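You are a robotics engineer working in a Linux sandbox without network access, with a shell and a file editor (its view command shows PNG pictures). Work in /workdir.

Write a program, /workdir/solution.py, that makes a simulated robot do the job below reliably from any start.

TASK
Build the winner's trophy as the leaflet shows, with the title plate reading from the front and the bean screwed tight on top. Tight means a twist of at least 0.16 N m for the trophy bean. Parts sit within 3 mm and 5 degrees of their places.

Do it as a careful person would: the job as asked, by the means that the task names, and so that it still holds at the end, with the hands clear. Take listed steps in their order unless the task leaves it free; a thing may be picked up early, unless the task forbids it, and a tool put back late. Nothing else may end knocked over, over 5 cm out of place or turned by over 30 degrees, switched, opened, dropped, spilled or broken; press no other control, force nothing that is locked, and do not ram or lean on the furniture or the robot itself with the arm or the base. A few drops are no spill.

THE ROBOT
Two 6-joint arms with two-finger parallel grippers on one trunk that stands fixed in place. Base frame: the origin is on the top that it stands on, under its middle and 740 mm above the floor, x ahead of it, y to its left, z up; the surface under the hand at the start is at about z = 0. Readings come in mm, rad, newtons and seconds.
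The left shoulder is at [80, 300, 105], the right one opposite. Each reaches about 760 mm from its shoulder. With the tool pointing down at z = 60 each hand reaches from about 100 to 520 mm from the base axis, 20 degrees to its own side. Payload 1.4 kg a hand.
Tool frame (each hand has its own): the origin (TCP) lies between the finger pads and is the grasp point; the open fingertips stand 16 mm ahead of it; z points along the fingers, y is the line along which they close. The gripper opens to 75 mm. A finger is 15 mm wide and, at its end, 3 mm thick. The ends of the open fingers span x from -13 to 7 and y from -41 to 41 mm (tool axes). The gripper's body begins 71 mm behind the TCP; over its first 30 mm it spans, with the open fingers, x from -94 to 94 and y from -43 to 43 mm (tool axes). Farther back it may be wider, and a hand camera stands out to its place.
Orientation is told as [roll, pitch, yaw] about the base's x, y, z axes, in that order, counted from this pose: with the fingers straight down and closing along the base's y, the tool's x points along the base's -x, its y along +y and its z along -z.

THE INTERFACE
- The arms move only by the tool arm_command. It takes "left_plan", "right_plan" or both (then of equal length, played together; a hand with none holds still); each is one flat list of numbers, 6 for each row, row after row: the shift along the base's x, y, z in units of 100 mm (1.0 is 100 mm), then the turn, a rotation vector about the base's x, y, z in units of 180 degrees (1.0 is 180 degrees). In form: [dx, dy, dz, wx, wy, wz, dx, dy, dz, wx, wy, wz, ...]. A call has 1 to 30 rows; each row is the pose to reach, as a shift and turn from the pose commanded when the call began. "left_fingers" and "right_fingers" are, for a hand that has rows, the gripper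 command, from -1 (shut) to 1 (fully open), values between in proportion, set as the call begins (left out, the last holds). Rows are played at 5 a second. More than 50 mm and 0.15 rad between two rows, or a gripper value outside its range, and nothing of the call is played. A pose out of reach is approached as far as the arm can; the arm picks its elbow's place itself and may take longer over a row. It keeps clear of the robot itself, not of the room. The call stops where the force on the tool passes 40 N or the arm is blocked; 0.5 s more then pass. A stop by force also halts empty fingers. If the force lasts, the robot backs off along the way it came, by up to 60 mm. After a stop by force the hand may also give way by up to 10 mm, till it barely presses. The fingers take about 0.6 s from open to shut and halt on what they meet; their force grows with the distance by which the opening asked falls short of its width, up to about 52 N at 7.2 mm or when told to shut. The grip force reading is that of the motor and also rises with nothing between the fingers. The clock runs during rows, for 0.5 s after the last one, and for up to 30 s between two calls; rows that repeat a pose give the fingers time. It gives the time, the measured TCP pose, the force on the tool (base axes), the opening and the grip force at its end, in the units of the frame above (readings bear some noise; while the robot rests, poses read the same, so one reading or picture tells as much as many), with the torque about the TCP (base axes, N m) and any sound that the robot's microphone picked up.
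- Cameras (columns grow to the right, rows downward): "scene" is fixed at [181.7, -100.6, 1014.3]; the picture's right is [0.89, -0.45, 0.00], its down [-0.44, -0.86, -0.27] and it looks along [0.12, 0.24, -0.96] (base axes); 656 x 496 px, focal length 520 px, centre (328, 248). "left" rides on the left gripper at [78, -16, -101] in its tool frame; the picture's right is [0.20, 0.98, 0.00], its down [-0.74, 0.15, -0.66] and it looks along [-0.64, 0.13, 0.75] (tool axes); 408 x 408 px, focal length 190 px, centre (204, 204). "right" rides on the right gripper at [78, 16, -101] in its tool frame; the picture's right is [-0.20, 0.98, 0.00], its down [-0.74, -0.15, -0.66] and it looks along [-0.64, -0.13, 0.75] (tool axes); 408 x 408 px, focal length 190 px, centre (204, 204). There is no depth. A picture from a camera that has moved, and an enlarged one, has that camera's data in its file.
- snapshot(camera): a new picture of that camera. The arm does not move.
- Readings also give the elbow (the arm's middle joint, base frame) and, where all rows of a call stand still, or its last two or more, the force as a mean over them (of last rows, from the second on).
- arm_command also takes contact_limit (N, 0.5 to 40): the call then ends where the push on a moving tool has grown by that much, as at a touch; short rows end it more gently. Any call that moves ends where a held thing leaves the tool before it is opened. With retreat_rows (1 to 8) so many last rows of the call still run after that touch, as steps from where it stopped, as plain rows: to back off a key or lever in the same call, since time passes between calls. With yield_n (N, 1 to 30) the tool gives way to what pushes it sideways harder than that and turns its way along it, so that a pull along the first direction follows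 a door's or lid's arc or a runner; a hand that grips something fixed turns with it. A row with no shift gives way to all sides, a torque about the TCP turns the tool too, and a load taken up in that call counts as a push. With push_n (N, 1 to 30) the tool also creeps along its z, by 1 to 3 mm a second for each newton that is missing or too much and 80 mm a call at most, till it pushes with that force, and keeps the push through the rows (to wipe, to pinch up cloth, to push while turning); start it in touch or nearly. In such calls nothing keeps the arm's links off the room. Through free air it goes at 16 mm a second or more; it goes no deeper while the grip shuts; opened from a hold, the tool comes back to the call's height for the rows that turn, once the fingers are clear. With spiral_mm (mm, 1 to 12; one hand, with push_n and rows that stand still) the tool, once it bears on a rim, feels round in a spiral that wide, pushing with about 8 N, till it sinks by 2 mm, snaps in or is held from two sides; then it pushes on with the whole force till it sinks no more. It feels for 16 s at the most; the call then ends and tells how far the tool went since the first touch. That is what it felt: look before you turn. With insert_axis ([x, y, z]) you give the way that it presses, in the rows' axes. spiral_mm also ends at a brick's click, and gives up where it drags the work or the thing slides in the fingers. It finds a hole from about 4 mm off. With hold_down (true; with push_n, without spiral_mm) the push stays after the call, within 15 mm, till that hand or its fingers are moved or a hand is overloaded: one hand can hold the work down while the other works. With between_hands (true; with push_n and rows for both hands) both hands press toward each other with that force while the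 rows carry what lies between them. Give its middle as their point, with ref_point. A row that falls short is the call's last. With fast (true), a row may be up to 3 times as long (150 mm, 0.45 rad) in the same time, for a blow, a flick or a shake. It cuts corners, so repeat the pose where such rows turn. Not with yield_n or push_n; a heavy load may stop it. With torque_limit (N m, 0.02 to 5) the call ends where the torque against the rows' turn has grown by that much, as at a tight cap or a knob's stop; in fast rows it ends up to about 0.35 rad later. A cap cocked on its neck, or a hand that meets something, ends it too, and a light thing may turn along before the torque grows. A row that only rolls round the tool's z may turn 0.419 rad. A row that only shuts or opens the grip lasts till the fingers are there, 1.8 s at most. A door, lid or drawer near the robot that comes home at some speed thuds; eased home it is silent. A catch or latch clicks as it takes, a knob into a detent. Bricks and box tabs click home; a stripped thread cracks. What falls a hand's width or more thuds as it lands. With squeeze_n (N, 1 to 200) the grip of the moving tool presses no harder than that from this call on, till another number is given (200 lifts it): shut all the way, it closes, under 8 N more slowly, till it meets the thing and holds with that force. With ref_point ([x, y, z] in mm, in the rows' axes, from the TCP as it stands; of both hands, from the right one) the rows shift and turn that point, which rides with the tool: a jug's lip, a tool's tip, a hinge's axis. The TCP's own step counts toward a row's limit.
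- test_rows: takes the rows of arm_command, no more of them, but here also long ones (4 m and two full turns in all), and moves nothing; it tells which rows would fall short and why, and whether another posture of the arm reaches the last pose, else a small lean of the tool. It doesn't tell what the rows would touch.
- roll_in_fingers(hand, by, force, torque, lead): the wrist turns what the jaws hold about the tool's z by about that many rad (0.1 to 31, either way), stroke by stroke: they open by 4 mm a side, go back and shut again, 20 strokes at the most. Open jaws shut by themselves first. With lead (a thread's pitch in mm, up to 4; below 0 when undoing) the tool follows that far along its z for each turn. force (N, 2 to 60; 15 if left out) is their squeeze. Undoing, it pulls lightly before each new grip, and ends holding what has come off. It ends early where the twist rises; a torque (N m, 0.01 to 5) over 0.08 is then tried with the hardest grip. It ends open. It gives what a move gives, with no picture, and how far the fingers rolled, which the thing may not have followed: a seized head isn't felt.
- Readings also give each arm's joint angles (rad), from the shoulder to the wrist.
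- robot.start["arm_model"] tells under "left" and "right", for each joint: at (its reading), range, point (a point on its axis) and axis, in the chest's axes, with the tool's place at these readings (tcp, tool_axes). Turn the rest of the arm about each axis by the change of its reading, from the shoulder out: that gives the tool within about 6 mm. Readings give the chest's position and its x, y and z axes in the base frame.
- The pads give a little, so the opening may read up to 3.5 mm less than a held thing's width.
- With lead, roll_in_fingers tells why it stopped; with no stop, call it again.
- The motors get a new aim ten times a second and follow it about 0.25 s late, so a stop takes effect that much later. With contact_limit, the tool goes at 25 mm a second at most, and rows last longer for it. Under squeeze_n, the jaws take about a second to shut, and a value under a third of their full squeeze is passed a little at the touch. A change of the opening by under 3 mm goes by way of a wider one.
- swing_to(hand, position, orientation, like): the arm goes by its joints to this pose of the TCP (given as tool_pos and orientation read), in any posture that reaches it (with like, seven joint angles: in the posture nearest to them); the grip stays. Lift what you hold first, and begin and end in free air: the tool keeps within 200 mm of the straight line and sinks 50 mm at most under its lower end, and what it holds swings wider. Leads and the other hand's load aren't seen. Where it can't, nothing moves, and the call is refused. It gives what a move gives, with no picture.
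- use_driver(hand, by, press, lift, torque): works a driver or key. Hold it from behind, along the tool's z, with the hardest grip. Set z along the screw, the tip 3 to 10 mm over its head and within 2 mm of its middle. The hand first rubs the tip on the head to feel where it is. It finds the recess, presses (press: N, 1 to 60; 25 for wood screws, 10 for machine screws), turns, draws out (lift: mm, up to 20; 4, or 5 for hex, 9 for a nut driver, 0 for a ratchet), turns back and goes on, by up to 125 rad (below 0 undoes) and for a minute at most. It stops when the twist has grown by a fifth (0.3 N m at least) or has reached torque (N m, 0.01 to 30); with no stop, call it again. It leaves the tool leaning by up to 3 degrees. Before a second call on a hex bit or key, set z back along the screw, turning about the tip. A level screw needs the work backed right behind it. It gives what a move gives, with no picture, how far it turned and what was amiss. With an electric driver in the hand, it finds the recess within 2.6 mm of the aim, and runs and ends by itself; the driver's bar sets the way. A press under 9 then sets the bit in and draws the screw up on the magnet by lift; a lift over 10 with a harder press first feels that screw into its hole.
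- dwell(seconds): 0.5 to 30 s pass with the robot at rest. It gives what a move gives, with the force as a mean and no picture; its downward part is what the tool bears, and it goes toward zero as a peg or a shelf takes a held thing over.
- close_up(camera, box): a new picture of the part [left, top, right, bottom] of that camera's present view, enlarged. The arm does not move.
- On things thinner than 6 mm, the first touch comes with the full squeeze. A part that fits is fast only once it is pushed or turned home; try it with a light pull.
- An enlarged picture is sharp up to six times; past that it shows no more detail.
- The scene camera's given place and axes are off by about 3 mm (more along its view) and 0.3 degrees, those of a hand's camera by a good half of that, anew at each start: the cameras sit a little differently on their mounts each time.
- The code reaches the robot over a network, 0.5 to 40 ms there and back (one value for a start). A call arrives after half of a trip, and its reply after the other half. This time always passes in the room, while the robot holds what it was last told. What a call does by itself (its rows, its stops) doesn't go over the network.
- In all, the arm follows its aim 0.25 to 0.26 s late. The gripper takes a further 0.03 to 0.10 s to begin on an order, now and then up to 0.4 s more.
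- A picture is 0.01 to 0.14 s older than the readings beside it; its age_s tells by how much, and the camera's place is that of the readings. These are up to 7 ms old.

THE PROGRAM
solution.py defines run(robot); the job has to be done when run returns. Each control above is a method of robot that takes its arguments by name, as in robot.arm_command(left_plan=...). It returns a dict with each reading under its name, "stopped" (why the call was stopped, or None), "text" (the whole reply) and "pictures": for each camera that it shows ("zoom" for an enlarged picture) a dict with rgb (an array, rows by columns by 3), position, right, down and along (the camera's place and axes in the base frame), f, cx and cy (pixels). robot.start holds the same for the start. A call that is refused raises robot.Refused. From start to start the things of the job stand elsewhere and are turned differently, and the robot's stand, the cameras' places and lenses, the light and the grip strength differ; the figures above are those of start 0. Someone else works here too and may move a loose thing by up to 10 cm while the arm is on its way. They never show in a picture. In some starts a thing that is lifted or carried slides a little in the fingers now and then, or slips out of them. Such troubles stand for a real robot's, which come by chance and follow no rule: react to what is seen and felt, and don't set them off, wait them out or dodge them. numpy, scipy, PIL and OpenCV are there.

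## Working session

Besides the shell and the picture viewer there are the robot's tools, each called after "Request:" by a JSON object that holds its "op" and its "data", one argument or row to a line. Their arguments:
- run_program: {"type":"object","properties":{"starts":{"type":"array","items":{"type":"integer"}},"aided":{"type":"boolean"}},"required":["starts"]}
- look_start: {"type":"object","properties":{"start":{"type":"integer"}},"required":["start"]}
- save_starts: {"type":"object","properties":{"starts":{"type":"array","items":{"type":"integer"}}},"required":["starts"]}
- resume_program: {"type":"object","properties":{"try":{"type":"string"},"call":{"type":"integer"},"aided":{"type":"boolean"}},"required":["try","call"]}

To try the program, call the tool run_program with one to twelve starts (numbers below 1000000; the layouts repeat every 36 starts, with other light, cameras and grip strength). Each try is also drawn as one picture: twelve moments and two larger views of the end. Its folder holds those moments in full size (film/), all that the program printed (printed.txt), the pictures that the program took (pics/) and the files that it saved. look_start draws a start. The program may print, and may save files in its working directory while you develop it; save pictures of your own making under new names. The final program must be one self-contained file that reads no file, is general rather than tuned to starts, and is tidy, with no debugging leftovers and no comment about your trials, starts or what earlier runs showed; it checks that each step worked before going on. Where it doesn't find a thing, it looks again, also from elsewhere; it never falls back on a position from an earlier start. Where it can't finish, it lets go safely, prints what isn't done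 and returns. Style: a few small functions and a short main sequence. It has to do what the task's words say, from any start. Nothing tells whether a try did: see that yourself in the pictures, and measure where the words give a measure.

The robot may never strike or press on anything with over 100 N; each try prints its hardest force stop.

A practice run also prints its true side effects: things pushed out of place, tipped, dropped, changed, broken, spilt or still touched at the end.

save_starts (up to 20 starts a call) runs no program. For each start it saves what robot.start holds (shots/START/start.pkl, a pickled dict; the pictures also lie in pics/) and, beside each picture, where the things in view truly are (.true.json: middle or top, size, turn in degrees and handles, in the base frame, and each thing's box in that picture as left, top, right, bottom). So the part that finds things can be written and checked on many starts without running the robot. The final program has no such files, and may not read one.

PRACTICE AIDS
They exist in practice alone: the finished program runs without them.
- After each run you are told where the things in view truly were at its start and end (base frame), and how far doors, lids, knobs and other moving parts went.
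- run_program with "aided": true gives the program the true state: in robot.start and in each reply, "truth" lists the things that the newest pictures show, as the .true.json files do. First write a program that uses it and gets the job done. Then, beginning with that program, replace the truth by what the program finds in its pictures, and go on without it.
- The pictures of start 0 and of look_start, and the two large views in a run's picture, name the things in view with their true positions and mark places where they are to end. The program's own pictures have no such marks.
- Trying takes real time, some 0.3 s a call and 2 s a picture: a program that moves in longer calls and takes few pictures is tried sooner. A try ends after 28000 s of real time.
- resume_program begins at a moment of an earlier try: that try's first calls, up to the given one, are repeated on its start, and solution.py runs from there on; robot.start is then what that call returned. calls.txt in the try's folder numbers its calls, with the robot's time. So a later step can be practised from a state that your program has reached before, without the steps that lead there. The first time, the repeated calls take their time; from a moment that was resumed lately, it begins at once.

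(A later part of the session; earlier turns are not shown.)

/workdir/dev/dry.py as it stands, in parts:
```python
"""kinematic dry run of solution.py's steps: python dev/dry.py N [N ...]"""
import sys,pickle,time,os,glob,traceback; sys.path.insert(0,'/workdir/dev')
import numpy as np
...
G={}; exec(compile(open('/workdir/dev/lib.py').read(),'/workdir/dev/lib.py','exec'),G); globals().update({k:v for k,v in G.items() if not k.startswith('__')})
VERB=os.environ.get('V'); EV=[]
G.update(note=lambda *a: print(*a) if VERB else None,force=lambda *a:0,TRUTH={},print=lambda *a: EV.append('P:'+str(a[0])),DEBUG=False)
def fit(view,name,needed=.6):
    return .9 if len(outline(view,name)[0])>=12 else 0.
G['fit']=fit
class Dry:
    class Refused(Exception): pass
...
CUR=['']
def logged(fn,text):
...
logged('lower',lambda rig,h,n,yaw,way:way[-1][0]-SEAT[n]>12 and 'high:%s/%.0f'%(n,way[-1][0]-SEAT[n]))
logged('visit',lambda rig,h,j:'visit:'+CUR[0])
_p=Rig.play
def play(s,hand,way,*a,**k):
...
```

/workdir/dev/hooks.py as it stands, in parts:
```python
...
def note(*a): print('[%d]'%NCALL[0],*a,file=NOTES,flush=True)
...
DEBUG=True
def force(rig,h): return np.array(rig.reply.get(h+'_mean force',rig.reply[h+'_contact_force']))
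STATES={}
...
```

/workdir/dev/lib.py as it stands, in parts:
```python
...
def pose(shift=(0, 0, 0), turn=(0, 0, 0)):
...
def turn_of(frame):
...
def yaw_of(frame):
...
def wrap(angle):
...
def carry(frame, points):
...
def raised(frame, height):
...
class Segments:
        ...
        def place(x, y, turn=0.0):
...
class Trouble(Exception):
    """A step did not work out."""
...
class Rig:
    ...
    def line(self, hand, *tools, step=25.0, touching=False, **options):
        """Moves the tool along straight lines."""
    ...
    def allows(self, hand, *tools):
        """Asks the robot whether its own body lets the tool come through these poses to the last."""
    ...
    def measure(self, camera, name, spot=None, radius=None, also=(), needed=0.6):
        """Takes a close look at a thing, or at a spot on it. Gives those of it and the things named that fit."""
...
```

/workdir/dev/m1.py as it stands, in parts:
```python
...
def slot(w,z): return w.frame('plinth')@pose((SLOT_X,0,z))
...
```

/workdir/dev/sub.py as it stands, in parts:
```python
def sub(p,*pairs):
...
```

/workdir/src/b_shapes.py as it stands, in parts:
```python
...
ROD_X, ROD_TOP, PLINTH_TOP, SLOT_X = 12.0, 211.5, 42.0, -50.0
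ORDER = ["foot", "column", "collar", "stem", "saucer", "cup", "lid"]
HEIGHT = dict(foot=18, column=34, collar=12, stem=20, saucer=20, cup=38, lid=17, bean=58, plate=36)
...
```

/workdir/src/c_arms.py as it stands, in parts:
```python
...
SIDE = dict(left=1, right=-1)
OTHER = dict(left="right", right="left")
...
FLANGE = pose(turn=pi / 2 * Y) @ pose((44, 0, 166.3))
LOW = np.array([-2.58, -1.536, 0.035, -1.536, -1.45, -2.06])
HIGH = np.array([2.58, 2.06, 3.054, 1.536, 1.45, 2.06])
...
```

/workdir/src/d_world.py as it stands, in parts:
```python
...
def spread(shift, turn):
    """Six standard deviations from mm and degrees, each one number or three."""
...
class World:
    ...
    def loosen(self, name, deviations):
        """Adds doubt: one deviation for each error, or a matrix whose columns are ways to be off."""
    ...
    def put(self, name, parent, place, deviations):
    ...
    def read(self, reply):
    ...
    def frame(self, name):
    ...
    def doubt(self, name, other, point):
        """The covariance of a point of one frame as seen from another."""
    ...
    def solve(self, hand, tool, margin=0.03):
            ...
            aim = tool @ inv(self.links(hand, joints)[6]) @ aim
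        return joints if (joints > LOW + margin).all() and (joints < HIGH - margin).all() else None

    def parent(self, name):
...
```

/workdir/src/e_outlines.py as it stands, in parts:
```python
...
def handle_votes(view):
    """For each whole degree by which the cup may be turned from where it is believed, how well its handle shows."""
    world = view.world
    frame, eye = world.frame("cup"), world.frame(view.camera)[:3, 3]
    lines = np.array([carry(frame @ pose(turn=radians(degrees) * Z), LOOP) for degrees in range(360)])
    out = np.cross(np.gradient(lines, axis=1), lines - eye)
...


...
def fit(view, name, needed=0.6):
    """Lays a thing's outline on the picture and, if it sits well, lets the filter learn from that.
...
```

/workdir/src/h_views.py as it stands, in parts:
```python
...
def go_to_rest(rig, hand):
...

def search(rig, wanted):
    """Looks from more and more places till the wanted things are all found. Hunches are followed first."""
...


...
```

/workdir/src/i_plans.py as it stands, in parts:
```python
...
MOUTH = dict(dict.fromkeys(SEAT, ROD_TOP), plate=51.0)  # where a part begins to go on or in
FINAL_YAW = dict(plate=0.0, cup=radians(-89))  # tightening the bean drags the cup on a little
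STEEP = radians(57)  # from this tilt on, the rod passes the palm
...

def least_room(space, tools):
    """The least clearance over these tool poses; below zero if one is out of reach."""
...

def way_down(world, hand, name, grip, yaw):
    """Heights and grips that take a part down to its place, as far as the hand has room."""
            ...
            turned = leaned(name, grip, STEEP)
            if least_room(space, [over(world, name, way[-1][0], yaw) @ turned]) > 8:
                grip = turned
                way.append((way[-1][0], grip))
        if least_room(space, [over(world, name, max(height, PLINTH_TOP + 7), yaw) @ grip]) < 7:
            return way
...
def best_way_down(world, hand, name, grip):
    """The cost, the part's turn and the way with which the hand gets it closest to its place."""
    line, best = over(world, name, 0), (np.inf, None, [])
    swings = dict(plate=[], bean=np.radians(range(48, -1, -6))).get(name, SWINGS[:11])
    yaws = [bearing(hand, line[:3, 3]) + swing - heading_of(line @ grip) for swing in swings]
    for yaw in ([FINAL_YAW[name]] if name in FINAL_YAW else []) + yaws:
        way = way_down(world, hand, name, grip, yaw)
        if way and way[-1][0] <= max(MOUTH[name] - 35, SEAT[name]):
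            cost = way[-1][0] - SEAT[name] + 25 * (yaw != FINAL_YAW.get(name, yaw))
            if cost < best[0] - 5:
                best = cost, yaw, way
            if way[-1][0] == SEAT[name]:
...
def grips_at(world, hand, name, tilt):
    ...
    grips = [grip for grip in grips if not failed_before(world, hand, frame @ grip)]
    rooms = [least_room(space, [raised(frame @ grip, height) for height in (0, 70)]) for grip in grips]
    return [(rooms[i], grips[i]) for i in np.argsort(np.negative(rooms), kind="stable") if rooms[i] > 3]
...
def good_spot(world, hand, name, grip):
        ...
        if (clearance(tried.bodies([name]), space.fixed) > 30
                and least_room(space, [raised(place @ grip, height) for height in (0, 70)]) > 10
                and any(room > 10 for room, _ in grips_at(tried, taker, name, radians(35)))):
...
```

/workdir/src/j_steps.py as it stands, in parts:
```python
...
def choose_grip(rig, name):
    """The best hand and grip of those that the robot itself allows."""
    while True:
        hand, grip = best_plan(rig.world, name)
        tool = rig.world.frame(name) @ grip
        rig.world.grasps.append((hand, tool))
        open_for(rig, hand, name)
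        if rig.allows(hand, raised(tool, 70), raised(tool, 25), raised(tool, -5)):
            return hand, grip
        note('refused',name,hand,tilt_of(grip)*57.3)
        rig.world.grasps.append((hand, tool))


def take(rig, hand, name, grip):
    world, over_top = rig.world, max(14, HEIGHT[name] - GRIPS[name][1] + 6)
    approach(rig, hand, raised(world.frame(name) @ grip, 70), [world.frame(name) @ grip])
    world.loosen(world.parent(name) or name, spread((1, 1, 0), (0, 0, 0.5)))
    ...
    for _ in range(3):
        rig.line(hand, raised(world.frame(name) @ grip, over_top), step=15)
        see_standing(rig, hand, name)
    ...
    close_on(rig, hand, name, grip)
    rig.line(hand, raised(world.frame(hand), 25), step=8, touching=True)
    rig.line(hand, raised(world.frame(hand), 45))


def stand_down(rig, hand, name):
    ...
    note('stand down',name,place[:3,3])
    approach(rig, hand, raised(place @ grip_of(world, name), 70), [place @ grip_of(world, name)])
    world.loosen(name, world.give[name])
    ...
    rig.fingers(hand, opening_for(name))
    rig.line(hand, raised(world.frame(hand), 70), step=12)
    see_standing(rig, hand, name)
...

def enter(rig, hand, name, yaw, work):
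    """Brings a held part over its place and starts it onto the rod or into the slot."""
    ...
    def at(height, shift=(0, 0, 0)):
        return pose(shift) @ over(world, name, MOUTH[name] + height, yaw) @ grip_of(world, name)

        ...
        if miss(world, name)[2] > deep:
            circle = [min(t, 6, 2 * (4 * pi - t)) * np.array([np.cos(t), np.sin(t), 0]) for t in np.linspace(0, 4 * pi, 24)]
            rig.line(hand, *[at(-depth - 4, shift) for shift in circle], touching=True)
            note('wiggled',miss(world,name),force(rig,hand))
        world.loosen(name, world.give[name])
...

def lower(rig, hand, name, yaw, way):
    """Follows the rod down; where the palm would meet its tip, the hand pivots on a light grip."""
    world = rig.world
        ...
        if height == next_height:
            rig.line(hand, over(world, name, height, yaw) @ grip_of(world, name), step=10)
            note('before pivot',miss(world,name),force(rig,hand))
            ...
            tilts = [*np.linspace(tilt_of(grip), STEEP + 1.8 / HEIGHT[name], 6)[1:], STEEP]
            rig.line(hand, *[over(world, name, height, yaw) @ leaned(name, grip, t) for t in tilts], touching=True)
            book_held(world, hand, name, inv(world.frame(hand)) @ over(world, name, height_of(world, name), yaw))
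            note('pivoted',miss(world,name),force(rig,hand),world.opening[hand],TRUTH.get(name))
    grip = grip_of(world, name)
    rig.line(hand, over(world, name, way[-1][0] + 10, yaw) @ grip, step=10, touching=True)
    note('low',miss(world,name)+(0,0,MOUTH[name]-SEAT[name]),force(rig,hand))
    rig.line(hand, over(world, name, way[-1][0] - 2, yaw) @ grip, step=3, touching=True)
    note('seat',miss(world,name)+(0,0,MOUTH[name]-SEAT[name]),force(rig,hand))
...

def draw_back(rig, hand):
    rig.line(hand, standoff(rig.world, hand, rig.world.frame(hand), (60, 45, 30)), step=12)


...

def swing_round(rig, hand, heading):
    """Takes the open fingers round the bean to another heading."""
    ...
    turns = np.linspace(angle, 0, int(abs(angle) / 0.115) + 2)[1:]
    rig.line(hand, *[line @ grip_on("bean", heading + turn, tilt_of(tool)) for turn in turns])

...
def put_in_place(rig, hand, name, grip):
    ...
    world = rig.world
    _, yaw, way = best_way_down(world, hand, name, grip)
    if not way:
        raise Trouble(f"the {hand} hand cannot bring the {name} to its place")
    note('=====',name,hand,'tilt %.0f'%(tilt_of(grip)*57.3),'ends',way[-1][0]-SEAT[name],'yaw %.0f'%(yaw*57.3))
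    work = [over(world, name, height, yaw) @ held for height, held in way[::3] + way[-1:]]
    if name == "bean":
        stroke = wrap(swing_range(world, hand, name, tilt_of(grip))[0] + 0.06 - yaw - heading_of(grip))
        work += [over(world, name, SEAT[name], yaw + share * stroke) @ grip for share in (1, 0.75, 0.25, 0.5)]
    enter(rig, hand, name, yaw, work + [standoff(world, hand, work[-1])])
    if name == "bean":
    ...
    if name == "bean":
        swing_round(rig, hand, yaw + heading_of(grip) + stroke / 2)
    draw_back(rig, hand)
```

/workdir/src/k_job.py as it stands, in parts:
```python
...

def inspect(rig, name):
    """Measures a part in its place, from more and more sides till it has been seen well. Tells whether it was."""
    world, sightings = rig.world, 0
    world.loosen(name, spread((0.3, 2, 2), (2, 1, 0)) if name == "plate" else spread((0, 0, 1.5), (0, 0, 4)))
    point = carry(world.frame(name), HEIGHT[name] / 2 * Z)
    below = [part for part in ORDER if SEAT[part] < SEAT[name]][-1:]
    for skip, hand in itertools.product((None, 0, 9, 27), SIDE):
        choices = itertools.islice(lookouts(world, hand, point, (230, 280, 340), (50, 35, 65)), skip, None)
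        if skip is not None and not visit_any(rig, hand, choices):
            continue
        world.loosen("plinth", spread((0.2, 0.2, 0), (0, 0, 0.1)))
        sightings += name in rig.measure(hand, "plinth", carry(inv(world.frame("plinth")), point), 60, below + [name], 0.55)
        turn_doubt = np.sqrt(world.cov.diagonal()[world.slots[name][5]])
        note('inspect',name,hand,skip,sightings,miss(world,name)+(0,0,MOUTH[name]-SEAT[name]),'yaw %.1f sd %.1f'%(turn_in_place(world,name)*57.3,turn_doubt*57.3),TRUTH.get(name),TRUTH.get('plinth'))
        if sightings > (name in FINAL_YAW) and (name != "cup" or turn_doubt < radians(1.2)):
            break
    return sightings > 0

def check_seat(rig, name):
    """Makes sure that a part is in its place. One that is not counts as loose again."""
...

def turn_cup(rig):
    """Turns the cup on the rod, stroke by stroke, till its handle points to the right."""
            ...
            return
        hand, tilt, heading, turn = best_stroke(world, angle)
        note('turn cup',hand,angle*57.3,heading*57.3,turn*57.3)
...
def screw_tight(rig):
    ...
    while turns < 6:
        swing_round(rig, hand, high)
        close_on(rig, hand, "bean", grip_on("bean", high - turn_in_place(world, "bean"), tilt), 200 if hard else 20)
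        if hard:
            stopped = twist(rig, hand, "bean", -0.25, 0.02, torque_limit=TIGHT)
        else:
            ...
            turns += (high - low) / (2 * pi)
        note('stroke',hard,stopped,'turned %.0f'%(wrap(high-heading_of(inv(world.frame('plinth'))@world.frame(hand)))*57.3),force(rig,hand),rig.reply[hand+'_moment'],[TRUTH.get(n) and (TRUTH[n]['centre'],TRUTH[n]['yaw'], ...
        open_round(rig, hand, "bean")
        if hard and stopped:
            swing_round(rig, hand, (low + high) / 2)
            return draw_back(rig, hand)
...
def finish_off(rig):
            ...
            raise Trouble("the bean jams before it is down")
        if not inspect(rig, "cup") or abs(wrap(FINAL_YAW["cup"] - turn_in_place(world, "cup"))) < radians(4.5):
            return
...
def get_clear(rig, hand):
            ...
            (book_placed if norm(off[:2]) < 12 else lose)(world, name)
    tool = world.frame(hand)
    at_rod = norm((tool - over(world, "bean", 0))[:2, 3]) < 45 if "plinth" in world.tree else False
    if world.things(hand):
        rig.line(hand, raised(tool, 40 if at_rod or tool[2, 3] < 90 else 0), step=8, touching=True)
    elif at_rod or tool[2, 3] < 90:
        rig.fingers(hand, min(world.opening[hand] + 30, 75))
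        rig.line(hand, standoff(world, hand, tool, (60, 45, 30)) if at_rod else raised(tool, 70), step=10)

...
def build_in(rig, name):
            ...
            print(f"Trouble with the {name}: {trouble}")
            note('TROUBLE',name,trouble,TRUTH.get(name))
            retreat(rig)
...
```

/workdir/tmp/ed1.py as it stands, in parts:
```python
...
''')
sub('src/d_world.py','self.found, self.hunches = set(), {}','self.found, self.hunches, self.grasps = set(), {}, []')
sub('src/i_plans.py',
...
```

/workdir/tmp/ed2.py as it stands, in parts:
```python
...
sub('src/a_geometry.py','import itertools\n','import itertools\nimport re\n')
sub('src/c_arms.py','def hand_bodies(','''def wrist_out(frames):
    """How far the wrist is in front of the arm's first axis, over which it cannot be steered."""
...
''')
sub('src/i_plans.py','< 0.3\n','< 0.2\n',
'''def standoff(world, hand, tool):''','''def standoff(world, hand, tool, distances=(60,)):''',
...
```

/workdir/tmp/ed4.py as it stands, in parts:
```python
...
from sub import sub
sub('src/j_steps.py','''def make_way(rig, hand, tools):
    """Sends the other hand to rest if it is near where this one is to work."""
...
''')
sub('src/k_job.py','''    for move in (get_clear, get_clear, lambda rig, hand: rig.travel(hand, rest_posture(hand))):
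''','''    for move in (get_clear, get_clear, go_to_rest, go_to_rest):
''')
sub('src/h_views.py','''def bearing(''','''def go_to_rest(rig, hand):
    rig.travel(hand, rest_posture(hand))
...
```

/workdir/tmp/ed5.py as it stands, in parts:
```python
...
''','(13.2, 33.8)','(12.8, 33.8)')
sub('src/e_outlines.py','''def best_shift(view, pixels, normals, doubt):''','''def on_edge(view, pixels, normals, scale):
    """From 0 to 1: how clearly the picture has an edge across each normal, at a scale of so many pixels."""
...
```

```bash
cd /workdir && cat > tmp/ed6.py <<'EOF'
import sys; sys.path.insert(0,'/workdir/dev')
from sub import sub
sub('src/c_arms.py','LOW = np.array([-2.58, -1.536, 0.035,','LOW = np.array([-2.58, -1.536, 0.29,')
sub('src/d_world.py','''        return joints if (joints > LOW + margin).all() and (joints < HIGH - margin).all() else None
''','''        low = LOW + margin * np.array([1, 1, 8, 1, 1, 1])  # a nearly straight elbow has no reach to spare
        return joints if (joints > low).all() and (joints < HIGH - margin).all() else None
''')
sub('src/h_views.py','''def search(rig''','''def viewpoints(rig, point):
    """Gives one hand after the other to look at a point: first as they stand, then from more and more sides."""
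    for skip, hand in itertools.product((None, 0, 9, 27), SIDE):
        choices = itertools.islice(lookouts(rig.world, hand, point, (230, 280, 340), (50, 35, 65)), skip, None)
        if skip is None or visit_any(rig, hand, choices):
            yield hand


def search(rig''')
sub('src/e_outlines.py','''For each whole degree by which the cup may be turned from where it is believed, how well its handle shows.''','''For each whole degree by which the cup may be turned on the plinth, how well its handle shows there.''',
'''    frame, eye = world.frame("cup"), world.frame(view.camera)[:3, 3]
    lines''','''    frame, eye = pose(world.frame("cup")[:3, 3], turn_of(world.frame("plinth"))), world.frame(view.camera)[:3, 3]
    lines''')
sub('src/i_plans.py','cup=radians(-89))','cup=radians(-88.5))',
'''def least_room(space''','''def holding(world, name, grip, height, heading):
    """The tool that holds a part over its place, with the hand at this heading in the plinth's frame."""
    return over(world, name, height, heading - heading_of(grip)) @ grip


def above(tool, height=70):
    """The tool raised. If it is tilted backward it also straightens, for the wrist would run out."""
    return raised(tool, height) @ pose(turn=-np.clip(-tilt_of(tool) - 0.15, 0, 0.4) * height / 70 * Y)


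def least_room(space''',
'def way_down(world, hand, name, grip, yaw):','def way_down(world, hand, name, grip, heading):',
'[over(world, name, way[-1][0], yaw) @ turned]','[holding(world, name, turned, way[-1][0], heading)]',
'[over(world, name, max(height, PLINTH_TOP + 7), yaw) @ grip]','[holding(world, name, grip, max(height, PLINTH_TOP + 7), heading)]',
'''    """The cost, the part's turn and the way with which the hand gets it closest to its place."""''','''    """The cost, the hand's heading and the way with which it gets a part closest to its place."""''',
'''    yaws = [bearing(hand, line[:3, 3]) + swing - heading_of(line @ grip) for swing in swings]
    for yaw in ([FINAL_YAW[name]] if name in FINAL_YAW else []) + yaws:
        way = way_down(world, hand, name, grip, yaw)
''','''    right = [FINAL_YAW[name] + heading_of(grip)] if name in FINAL_YAW else []
    for heading in right + [bearing(hand, line[:3, 3]) - yaw_of(line) + swing for swing in swings]:
        way = way_down(world, hand, name, grip, heading)
''','25 * (yaw != FINAL_YAW.get(name, yaw))','25 * (right not in ([], [heading]))','best = cost, yaw, way','best = cost, heading, way',
'[raised(frame @ grip, height) for height in (0, 70)]','[frame @ grip, above(frame @ grip)]',
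'[raised(place @ grip, height) for height in (0, 70)]','[place @ grip, above(place @ grip)]')
sub('src/j_steps.py',
'''    while True:
        hand, grip = best_plan(rig.world, name)
        tool = rig.world.frame(name) @ grip
        rig.world.grasps.append((hand, tool))
        open_for(rig, hand, name)
        if rig.allows(hand, raised(tool, 70), raised(tool, 25), raised(tool, -5)):
            return hand, grip
        note('refused',name,hand,tilt_of(grip)*57.3)
        rig.world.grasps.append((hand, tool))
''','''    while True:
        hand, grip = best_plan(rig.world, name)
        tool = rig.world.frame(name) @ grip
        rig.world.grasps.append((hand, tool))
        open_for(rig, hand, name)
        for resting in ((), (OTHER[hand], hand)):
            for arm in resting:
                go_to_rest(rig, arm)
            if rig.allows(hand, above(tool), above(tool, 25), raised(tool, -5)):
                return hand, grip
            note('refused',name,hand,tilt_of(grip)*57.3)
        rig.world.grasps.append((hand, tool))
''',
'raised(world.frame(name) @ grip, 70), [','above(world.frame(name) @ grip), [',
'raised(world.frame(name) @ grip, over_top)','above(world.frame(name) @ grip, over_top)',
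'''    rig.line(hand, raised(world.frame(hand), 25), step=8, touching=True)
    rig.line(hand, raised(world.frame(hand), 45))
''','''    tool = world.frame(hand)
    rig.line(hand, above(tool, 25), step=8, touching=True)
    rig.line(hand, above(tool))
''',
'raised(place @ grip_of(world, name), 70), [','above(place @ grip_of(world, name)), [',
'raised(world.frame(hand), 70), step=12','above(world.frame(hand)), step=12',
'def enter(rig, hand, name, yaw, work):','def enter(rig, hand, name, heading, work):',
'pose(shift) @ over(world, name, MOUTH[name] + height, yaw) @ grip_of(world, name)','pose(shift) @ holding(world, name, grip_of(world, name), MOUTH[name] + height, heading)',
'''            circle = [min(t, 6, 2 * (4 * pi - t)) * np.array([np.cos(t), np.sin(t), 0]) for t in np.linspace(0, 4 * pi, 24)]
            rig.line(hand, *[at(-depth - 4, shift) for shift in circle], touching=True)
''','''            rig.line(hand, *[at(-depth - 4, shift) for shift in wiggle(name)], touching=True, step=4)
''',
'''def enter(rig''','''def wiggle(name):
    """Shifts that work a caught part in: round the tip of the rod, or with less push along the slot."""
    if name == "plate":
        return [(0, 0, 7), (0, 9, 7), (0, 9, 0), (0, 0, 7), (0, -9, 7), (0, -9, 0), (0, 0, 0)]
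    return [min(t, 6, 2 * (4 * pi - t)) * np.array([np.cos(t), np.sin(t), 0]) for t in np.linspace(0, 4 * pi, 24)]


def enter(rig''',
'def lower(rig, hand, name, yaw, way):','def lower(rig, hand, name, heading, way):',
'over(world, name, height, yaw) @ grip_of(world, name), step=10','holding(world, name, grip_of(world, name), height, heading), step=10',
'[over(world, name, height, yaw) @ leaned(name, grip, t) for t in tilts]','[holding(world, name, leaned(name, grip, t), height, heading) for t in tilts]',
'over(world, name, height_of(world, name), yaw))','over(world, name, height_of(world, name), turn_in_place(world, name)))',
'over(world, name, way[-1][0] + 10, yaw) @ grip','holding(world, name, grip, way[-1][0] + 10, heading)',
'over(world, name, way[-1][0] - 2, yaw) @ grip','holding(world, name, grip, way[-1][0] - 2, heading)',
'def swing_round(rig, hand, heading):','def swing_round(rig, hand, heading, tilt):','heading + turn, tilt_of(tool))','heading + turn, tilt)',
'_, yaw, way = best_way_down','_, heading, way = best_way_down',"'yaw %.0f'%(yaw*57.3))","'heading %.0f'%(heading*57.3))",
'[over(world, name, height, yaw) @ held for','[holding(world, name, held, height, heading) for',
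'+ 0.06 - yaw - heading_of(grip))','+ 0.06 - heading)',
'over(world, name, SEAT[name], yaw + share * stroke) @ grip for','holding(world, name, grip, SEAT[name], heading + share * stroke) for',
'enter(rig, hand, name, yaw, work +','enter(rig, hand, name, heading, work +','lower(rig, hand, name, yaw, way)\n    open','lower(rig, hand, name, heading, way)\n    open',
'yaw + heading_of(grip) + stroke / 2)','heading + stroke / 2, tilt_of(grip))')
s=open('src/k_job.py').read()
a=s.index('def inspect('); b=s.index('def check_seat(')
s=s[:a]+'''def inspect(rig, name):
    """Measures a part in its place, from more and more sides till it has been seen well. Tells whether it was."""
    world, sightings = rig.world, 0
    world.loosen(name, spread((0.3, 2, 2), (2, 1, 0)) if name == "plate" else spread((0, 0, 1.5), (0, 0, 4)))
    point = carry(world.frame(name), HEIGHT[name] / 2 * Z)
    below = [part for part in ORDER if SEAT[part] < SEAT[name]][-1:]
    for hand in viewpoints(rig, point):
        world.loosen("plinth", spread((0.2, 0.2, 0), (0, 0, 0.1)))
        sightings += name in rig.measure(hand, "plinth", carry(inv(world.frame("plinth")), point), 60, below + [name], 0.55)
        note('inspect',name,hand,sightings,miss(world,name)+(0,0,MOUTH[name]-SEAT[name]),brief(name))
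        if sightings > (name == "plate"):
            break
    return sightings > 0


'''+s[b:]
a=s.index('def turn_cup('); b=s.index('        hand, tilt, heading, turn = best_stroke')
s=s[:a]+'''def turn_needed(rig):
    """Finds the cup's handle, from more and more sides till it is beyond doubt. Tells how far it has yet to turn."""
    world, votes = rig.world, np.zeros(360)
    point = carry(world.frame("cup"), HEIGHT["cup"] / 2 * Z)
    for hand in viewpoints(rig, point):
        view = rig.view(hand, point, 62)
        if view and max(fit(view, name) for name in ("saucer", "cup")) >= 0.6:
            votes += handle_votes(view)
            note('handle',hand,votes.argmax()-360,'lead %.1f'%(votes.max()-np.roll(votes, -votes.argmax())[4:-3].max()),brief('cup'))
        if votes.max() > np.roll(votes, -votes.argmax())[4:-3].max() + 7:
            yaw = radians(votes.argmax())
            world.put("cup", "plinth", pose((ROD_X, 0, SEAT["cup"]), yaw * Z), spread((0.4, 0.5, 0.8), 0.3))
            return wrap(FINAL_YAW["cup"] - yaw)
    raise Trouble("the cup's handle is not seen clearly")


def turn_cup(rig):
    """Turns the cup on the rod, stroke by stroke, till its handle points to the right."""
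    world = rig.world
    for _ in range(8):
        angle = turn_needed(rig)
        if abs(angle) < radians(2):
            return
'''+s[b:]
open('src/k_job.py','w').write(s)
sub('src/k_job.py','''        draw_back(rig, hand)
        check_seat(rig, "cup")
''','''        draw_back(rig, hand)
''','swing_round(rig, hand, high)','swing_round(rig, hand, high, tilt)','swing_round(rig, hand, (low + high) / 2)','swing_round(rig, hand, (low + high) / 2, tilt)',
'"bean", -0.25, 0.02','"bean", -0.45, 0.02',
'''        if not inspect(rig, "cup") or abs(wrap(FINAL_YAW["cup"] - turn_in_place(world, "cup"))) < radians(4.5):''','''        if abs(turn_needed(rig)) < radians(4):''',
'else raised(tool, 70), step=10','else above(tool), step=10',
"[TRUTH.get(n) and (TRUTH[n]['centre'],TRUTH[n]['yaw'],TRUTH[n]['tilt']) for n in('bean','cup','plinth')]","brief('bean'),brief('cup'),brief('plinth')","trouble,TRUTH.get(name))","trouble,brief(name))")
sub('dev/hooks.py','def force(rig,h)',"def brief(n): t=TRUTH.get(n); return t and '<%s %s y%.0f t%.0f>'%(n,' '.join('%.0f'%c for c in t['centre']),t['yaw'],t['tilt'])\ndef force(rig,h)")
sub('dev/dry.py',"TRUTH={},","TRUTH={},brief=lambda n:'',","G['fit']=fit","G['fit']=fit\nG['handle_votes']=lambda v: 10.*(np.arange(360)==round(G['turn_in_place'](v.world,'cup')*57.296)%360)","logged('visit',lambda rig,h,j:'visit:'+CUR[0])\n","")
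EOF
python tmp/ed6.py && dev/dryall.sh | sed 's/FAIL:[a-z]*:unknown@//g' | cut -c1-250
```

```text
0 sim 436s calls 225 pics 89 cpu 21s cupturn-90
1 sim 374s calls 191 pics 76 cpu 14s 
2 sim 416s calls 224 pics 91 cpu 20s cupturn146 cupturn20
3 sim 460s calls 235 pics 91 cpu 21s cupturn-150 cupturn-36
4 sim 406s calls 213 pics 85 cpu 19s 
5 sim 414s calls 213 pics 85 cpu 21s 
6 sim 472s calls 234 pics 91 cpu 28s high:foot/24 cupturn100 cupturn8
7 sim 412s calls 212 pics 85 cpu 22s 
8 sim 331s calls 172 pics 74 cpu 17s 
9 sim 411s calls 210 pics 84 cpu 32s 
10 sim 427s calls 215 pics 85 cpu 32s 
11 sim 404s calls 211 pics 85 cpu 24s high:foot/66 high:column/48 high:collar/14
12 sim 415s calls 212 pics 85 cpu 22s 
13 sim 422s calls 215 pics 86 cpu 18s 
14 sim 418s calls 222 pics 89 cpu 26s tight:lid/6(self,approach,start 40 end 6) relay:lid
15 sim 407s calls 213 pics 85 cpu 25s 
16 sim 406s calls 211 pics 85 cpu 29s 
17 sim 424s calls 214 pics 85 cpu 29s 
18 sim 412s calls 212 pics 85 cpu 22s 
19 sim 458s calls 231 pics 91 cpu 30s cupturn170 cupturn44
20 sim 434s calls 225 pics 86 cpu 19s cupturn113
21 sim 393s calls 209 pics 85 cpu 23s 
22 sim 432s calls 219 pics 85 cpu 22s tight:foot/6(self,approach,start 40 end 6) relay:foot  relay:bean
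23 sim 429s calls 227 pics 90 cpu 21s relay:foot
24 sim 407s calls 212 pics 85 cpu 20s 
25 sim 440s calls 225 pics 88 cpu 21s cupturn117
26 sim 449s calls 226 pics 88 cpu 21s cupturn-103
27 sim 459s calls 234 pics 91 cpu 33s cupturn137 cupturn17
28 sim 426s calls 215 pics 85 cpu 21s 
29 sim 454s calls 230 pics 90 cpu 16s relay:bean
30 sim 469s calls 232 pics 91 cpu 34s high:foot/24 cupturn71 cupturn7
31 sim 437s calls 227 pics 90 cpu 17s tight:saucer/4(self,approach,start 40 end 4) relay:saucer tight:saucer/5(self,approach,start 4 end 27)
32 sim 401s calls 211 pics 85 cpu 20s 
33 sim 471s calls 244 pics 95 cpu 29s relay:foot cupturn-169 cupturn-43
34 sim 413s calls 213 pics 85 cpu 18s 
35 sim 447s calls 227 pics 79 cpu 26s relay:foot
```

```bash
cd /workdir && wc -l src/* && cat src/a_geometry* src/b_shapes* src/c_arms*
```

```text
  121 src/a_geometry.py
   36 src/b_shapes.py
   94 src/c_arms.py
  142 src/d_world.py
  202 src/e_outlines.py
  187 src/f_recognising.py
  214 src/g_motion.py
  137 src/h_views.py
  189 src/i_plans.py
  286 src/j_steps.py
  183 src/k_job.py
 1791 total
"""Builds the winner's trophy: the plate into its slot, seven parts onto the rod, the bean on top.

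One Kalman filter holds the places of all things together with the errors of the arms and
cameras. Outlines fitted to the pictures feed it, and every move is aimed through it.
Units are mm and rad, poses are 4 x 4 matrices.
"""
import collections
import contextlib
import copy
import itertools
import re
from math import acos, asin, atan2, hypot, pi, radians

import cv2
import numpy as np
from numpy.linalg import inv, norm
from scipy.ndimage import gaussian_filter1d
from scipy.optimize import minimize
from scipy.spatial import ConvexHull
from scipy.spatial.transform import Rotation

# ---------------------------------------------------------------- geometry

X, Y, Z = np.eye(3)


def pose(shift=(0, 0, 0), turn=(0, 0, 0)):
    result = np.eye(4)
    result[:3, :3] = cv2.Rodrigues(np.array(turn, float))[0]
    result[:3, 3] = shift
    return result


def turn_of(frame):
    return Rotation.from_matrix(frame[:3, :3]).as_rotvec()


def yaw_of(frame):
    return atan2(frame[1, 0], frame[0, 0])


def wrap(angle):
    return (angle + pi) % (2 * pi) - pi


def carry(frame, points):
    return np.asarray(points) @ frame[:3, :3].T + frame[:3, 3]


def raised(frame, height):
    return pose(height * Z) @ frame


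def adjoint(frame):
    """Maps a small shift and turn in this frame to the same motion in the base frame."""
    axes, (x, y, z) = frame[:3, :3], frame[:3, 3]
    result = np.kron(np.eye(2), axes)
    result[:3, 3:] = np.array([[0, -z, y], [z, 0, -x], [-y, x, 0]]) @ axes
    return result


def between(start, end, step=30.0, angle=0.1):
    """Poses along the straight way from start (left out) to end."""
    shift, turn = end[:3, 3] - start[:3, 3], turn_of(inv(start) @ end)
    count = int(max(norm(shift) / step, norm(turn) / angle)) + 1
    return [pose(shift * t) @ start @ pose(turn=turn * t) for t in np.arange(1, count + 1) / count]


class Solid:
    """A convex body: its corners, its faces and a ball around it."""

    def __init__(self, points):
        hull = ConvexHull(points)
        self.points = points[hull.vertices]
        self.faces = np.unique(hull.equations.round(5), axis=0)
        self.middle = (points.min(0) + points.max(0)) / 2
        self.radius = norm(points - self.middle, axis=1).max()

    def heights(self, points):
        return points @ self.faces[:, :3].T + self.faces[:, 3]

    def blocks(self, eye, points, margin):
        """Which of the sight lines from the eye to the points pass through this body."""
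        near, far = self.heights(eye) - margin, self.heights(points) - margin
        share = near / (near - far + 1e-9)
        enter = np.where(near > 0, np.where(far < 0, share, 2), 0).max(1)
        return enter < np.where((near <= 0) & (far > 0), share, 1).min(1)


def ring(radius, z, x=0.0, flat=1.0, count=48):
    angle = np.arange(count) * 2 * pi / count
    return np.c_[x + radius * np.cos(angle), flat * radius * np.sin(angle), np.full(count, z)]


def lathe(*profile, **options):
    return Solid(np.vstack([ring(radius, z, **options) for radius, z in profile]))


def corners(xs, ys, zs):
    return np.array(list(itertools.product(xs, ys, zs)), float)


def block(*spans):
    return Solid(corners(*spans))


def clearance(movers, fixed, enough=40.0):
    """A lower bound of the distance between two lists of (solid, frame), told up to `enough`."""
    if not movers or not fixed:
        return enough
    balls = [np.array([[*carry(f, s.middle), s.radius] for s, f in group]) for group in (movers, fixed)]
    apart = norm(balls[0][:, None, :3] - balls[1][:, :3], axis=2) - balls[0][:, 3:] - balls[1][:, 3]
    for i, j in np.argwhere(apart < enough):
        (a, frame_a), (b, frame_b) = movers[i], fixed[j]
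        relative = inv(frame_a) @ frame_b
        gap = b.heights(carry(inv(relative), a.points)).min(0).max()
        if gap < enough:
            enough = min(enough, max(gap, a.heights(carry(relative, b.points)).min(0).max()))
    return enough


# ---------------------------------------------------------------- the things

ROD_X, ROD_TOP, PLINTH_TOP, SLOT_X = 12.0, 211.5, 42.0, -50.0
ORDER = ["foot", "column", "collar", "stem", "saucer", "cup", "lid"]
HEIGHT = dict(foot=18, column=34, collar=12, stem=20, saucer=20, cup=38, lid=17, bean=58, plate=36)
BEAN = [(15.4 * np.cos(t), 34.4 + 23.6 * np.sin(t)) for t in np.linspace(-1.2, 1.5, 12)]
LOOP = np.array([(x, 0, 15.3) for x in range(28, 38, 2)]  # the middle line of the cup's handle
                + [(38 + 7 * np.sin(t), 0, 23.3 - 8 * np.cos(t)) for t in np.linspace(0, pi, 14)]
                + [(x, 0, 31.3) for x in range(36, 28, -2)])
HANDLE = [(38 + (7 + 2.8 * np.sin(b)) * np.sin(a), 2.8 * np.cos(b), 23.3 - (8 + 2.8 * np.sin(b)) * np.cos(a))
          for a in np.linspace(0, pi, 9) for b in np.linspace(0, pi, 5)]
SOLIDS = dict(
    plinth=[Solid(np.vstack([corners((-x, x), (-y, y), zs) for x, y, zs in
                             ((65, 57, (3, 41)), (64, 58, (3, 41)), (64, 57, (2, PLINTH_TOP)))])),
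            block((SLOT_X - 6, SLOT_X + 6), (-50, 50), (PLINTH_TOP, 51)),
            lathe((3.8, PLINTH_TOP), (3.8, 209.8), (2.9, ROD_TOP), x=ROD_X)],
    foot=[lathe((27.2, 0), (28, 0.6), (28, 9.7), (19.3, 14)), lathe((19.3, 14), (17, 18))],
    column=[lathe((14.5, 0), (16.5, 8.5), (17, 17), (16.5, 25.5), (14.5, 34))],
    collar=[lathe((18.5, 0), (21, 2), (21, 10), (18.5, 12))],
    stem=[lathe((12.4, 0), (13, 0.6), (13, 19.4), (12.4, 20))],
    saucer=[lathe((19, 0), (42, 9), (42, 12.2)), lathe((14, 12.2), (14, 19), (13.2, 20))],
    cup=[lathe((15.8, 0), (27, 13.2), (29.3, 37.3), (28.6, 38)), Solid(np.vstack([HANDLE, corners((27,), (-2.3, 2.3), (12.8, 33.8))]))],
    lid=[lathe((28, 0), (29, 1), (29, 4), (12, 7.2)), lathe((12, 7.2), (12, 15.7), (11, 17))],
    bean=[lathe((12, 0), (12, 3), (8.3, 13.2)), lathe(*BEAN, flat=0.77, count=32)],
    plate=[block((-1.5, 1.5), (-45, 45), (0, 36))],
    rest=[block((-22, 22), (-52, 52), (0, 8)), block((-5.7, 5.7), (-51, 51), (8, 17))],
    leaflet=[Solid(np.vstack([corners((-96, -93), (-210, 210), (0,)), corners((57,), (-210, 210), (265,))]))],
    stand=[lathe((52, 0), (52, 40), count=16), Solid(np.vstack([ring(36, 40, count=8), ring(30, 750, -300, count=8)])),
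           block((26, 97), (200, 400), (-9, 2)), block((26, 97), (-400, -200), (-9, 2))])
RIMS = dict(plinth=[corners((SLOT_X - 6, SLOT_X + 6), (-50, 50), (51,)), ring(2.9, ROD_TOP, ROD_X)],
            plate=[corners((-1.5, 1.5), ys, zs) for ys, zs in (((-45, 45), (36,)), ((45,), (0, 36)), ((-45,), (0, 36)))],
            rest=[corners((-22, 22), (-52, 52), (8,)), corners((-5.7, 5.7), (-51, 51), (17,))],
            foot=[ring(4.9, 18), ring(17, 18)],
            column=[ring(14.5, 34), ring(4.7, 34)], collar=[ring(21, 10), ring(5, 12)], stem=[ring(4.7, 20)],
            saucer=[ring(5, 20)], cup=[ring(28.6, 38), ring(26.8, 38)], lid=[ring(4.7, 17), ring(29, 4)])

# ---------------------------------------------------------------- the arms

SIDE = dict(left=1, right=-1)
OTHER = dict(left="right", right="left")
DOWN = pose(turn=pi * Y)
AXES = (Z, Y, Y, Y, Z, X)
STEPS = [pose(), pose(20 * X), pose(264 * Z, -pi / 2 * Y), pose((245, 0, 60)), pose(74 * X), pose()]
FLANGE = pose(turn=pi / 2 * Y) @ pose((44, 0, 166.3))
LOW = np.array([-2.58, -1.536, 0.29, -1.536, -1.45, -2.06])
HIGH = np.array([2.58, 2.06, 3.054, 1.536, 1.45, 2.06])
FRICTION = np.array([3.3, 10, 7.5, 8, 8.5, 4.5]) / 1000  # how far a motor trails its command
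BACKLASH = np.array([3.2, 0.9, 0.3, 0.5, 1.4, 1.2]) / 1000  # how far a link trails its motor
# Spreads of an arm's errors: joint zeros, sag, place of its base, of its tool, and a passing remainder.
ARM_SPREAD = np.r_[[0.01] * 3, [0.035] * 3, [0.008] * 3, [6] * 3, 0.005, 0.012, 0.005, [1.5] * 3, [0.005] * 3,
                   [0.8] * 3, [0.003] * 3]
LINKS = [[lathe((48, -105), (48, 45), count=12)], [block((-38, 38), (-45, 45), (-35, 300))],
         [Solid(np.vstack([corners((-35, 60), (-45, 45), (-35, 95)), corners((280,), (-38, 38), (25, 95))]))],
         [block((-30, 108), (-36, 36), (-34, 85))], [], []]
PALM = [block((-96, 6), (-43, 43), (-97, -70)), lathe((34, -215), (34, -97), x=-44, count=12),
        block((-94, -70), (-15, 15), (-125, -95))]
TIP = [(16, -4.5, 4.5, 1.6), (15.2, -6, 6.3, 2.7), (-12, -28.7, 7, 6.9)]
ROOT = [(-12, -28.7, 7, 6.9), (-55, -60, 7, 25), (-70, -60, 7, 25)]
SPUR = [(-42, -50, 7, 8), (-56, -96, 7, 14), (-70, -96, 7, 14)]
CORNER = np.array([7.0, 0, 16.0])  # the lowest point of a tilted finger


def finger_piece(sections, side, pad=0.0):
    """From sections of (z, least x, greatest x, thickness)."""
    return Solid(np.vstack([corners(xs, (side * pad, side * (pad + thick)), (z,)) for z, *xs, thick in sections]))


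FINGERS = {side: [finger_piece(piece, side) for piece in (TIP, ROOT, SPUR)] for side in (1, -1)}
SOLIDS["fingertips"] = [finger_piece(TIP, side, 37.6) for side in (1, -1)]
LENSES = {hand: [block((68, 100), (-17 * side - 16, -17 * side + 16), (-124, -96)),
                 block((-15, 80), (-24, 24), (-128, -113))] for hand, side in SIDE.items()}


def chain(hand, joints, base=np.eye(4)):
    """The frames of the six links and of the tool."""
    frames = [pose((60, 300 * SIDE[hand], 105)) @ base]
    for step, axis, angle in zip(STEPS, AXES, joints):
        frames.append(frames[-1] @ step @ pose(turn=axis * angle))
    return frames[1:] + [frames[-1] @ FLANGE]


def joints_for(hand, tool):
    """The joint angles at which the readings give this tool pose, or None."""
    wrist = tool @ inv(FLANGE)
    x, y, z = wrist[:3, 3] - (60, 300 * SIDE[hand], 105)
    swing = atan2(y, x)
    axes = pose(turn=-swing * Z) @ wrist
    pitch = atan2(-axes[2, 0], axes[0, 0])
    out, up = hypot(x, y) - 20 - 74 * np.cos(pitch), z + 74 * np.sin(pitch)
    span, forearm = hypot(out, up), hypot(245, 60)
    if not 15 < span < 264 + forearm - 3:
        return None
    shoulder = atan2(out, up) - acos((264 ** 2 + span ** 2 - forearm ** 2) / (528 * span))
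    elbow = pi - acos((264 ** 2 + forearm ** 2 - span ** 2) / (528 * forearm)) + atan2(60, 245)
    return np.array([swing, shoulder, elbow, pitch - shoulder - elbow + pi / 2,
                     asin(np.clip(axes[1, 0], -1, 1)), atan2(-axes[1, 2], axes[1, 1])])


def true_chain(hand, joints, errors):
    """The chain with the arm's errors, and the load on the three joints that sag."""
    frames = chain(hand, joints)
    reach = [frame[:2, 3] @ frames[0][:2, 0] for frame in frames]
    load = [np.dot([0, 0, 1.4, 0.7, 0.7, 0.4, 0.3], np.subtract(reach, reach[1])) / 800,
            np.dot([0, 0, 0, 0.7, 0.7, 0.4, 0.3], np.subtract(reach, reach[2])) / 500,
            np.dot([0, 0, 0, 0, 0.5, 0.1, 0.3], np.subtract(reach, reach[3])) / 100]
    frames = chain(hand, joints + errors[:6] + np.r_[0, (0.006 + errors[6:9]) * load, 0, 0],
                   pose(errors[9:12], errors[12:15]))
    frames[6] = frames[6] @ pose(*(errors[15:21] + errors[21:]).reshape(2, 3))
    return frames, load


def wrist_out(frames):
    """How far the wrist is in front of the arm's first axis, over which it cannot be steered."""
    return (frames[5] - frames[0])[:2, 3] @ frames[0][:2, 0]


def hand_bodies(hand, tool, opening):
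    fingers = [(piece, tool @ pose(side * opening / 2 * Y)) for side in FINGERS for piece in FINGERS[side]]
    return fingers + [(solid, tool) for solid in PALM + LENSES[hand]]


def link_bodies(frames):
    return [(solid, frame) for solids, frame in zip(LINKS, frames) for solid in solids]


def pointing(heading, tilt):
    """The tool closing level, with its fingers tilted from straight down toward the heading."""
    return pose(turn=heading * Z) @ pose(turn=-tilt * Y) @ DOWN
```

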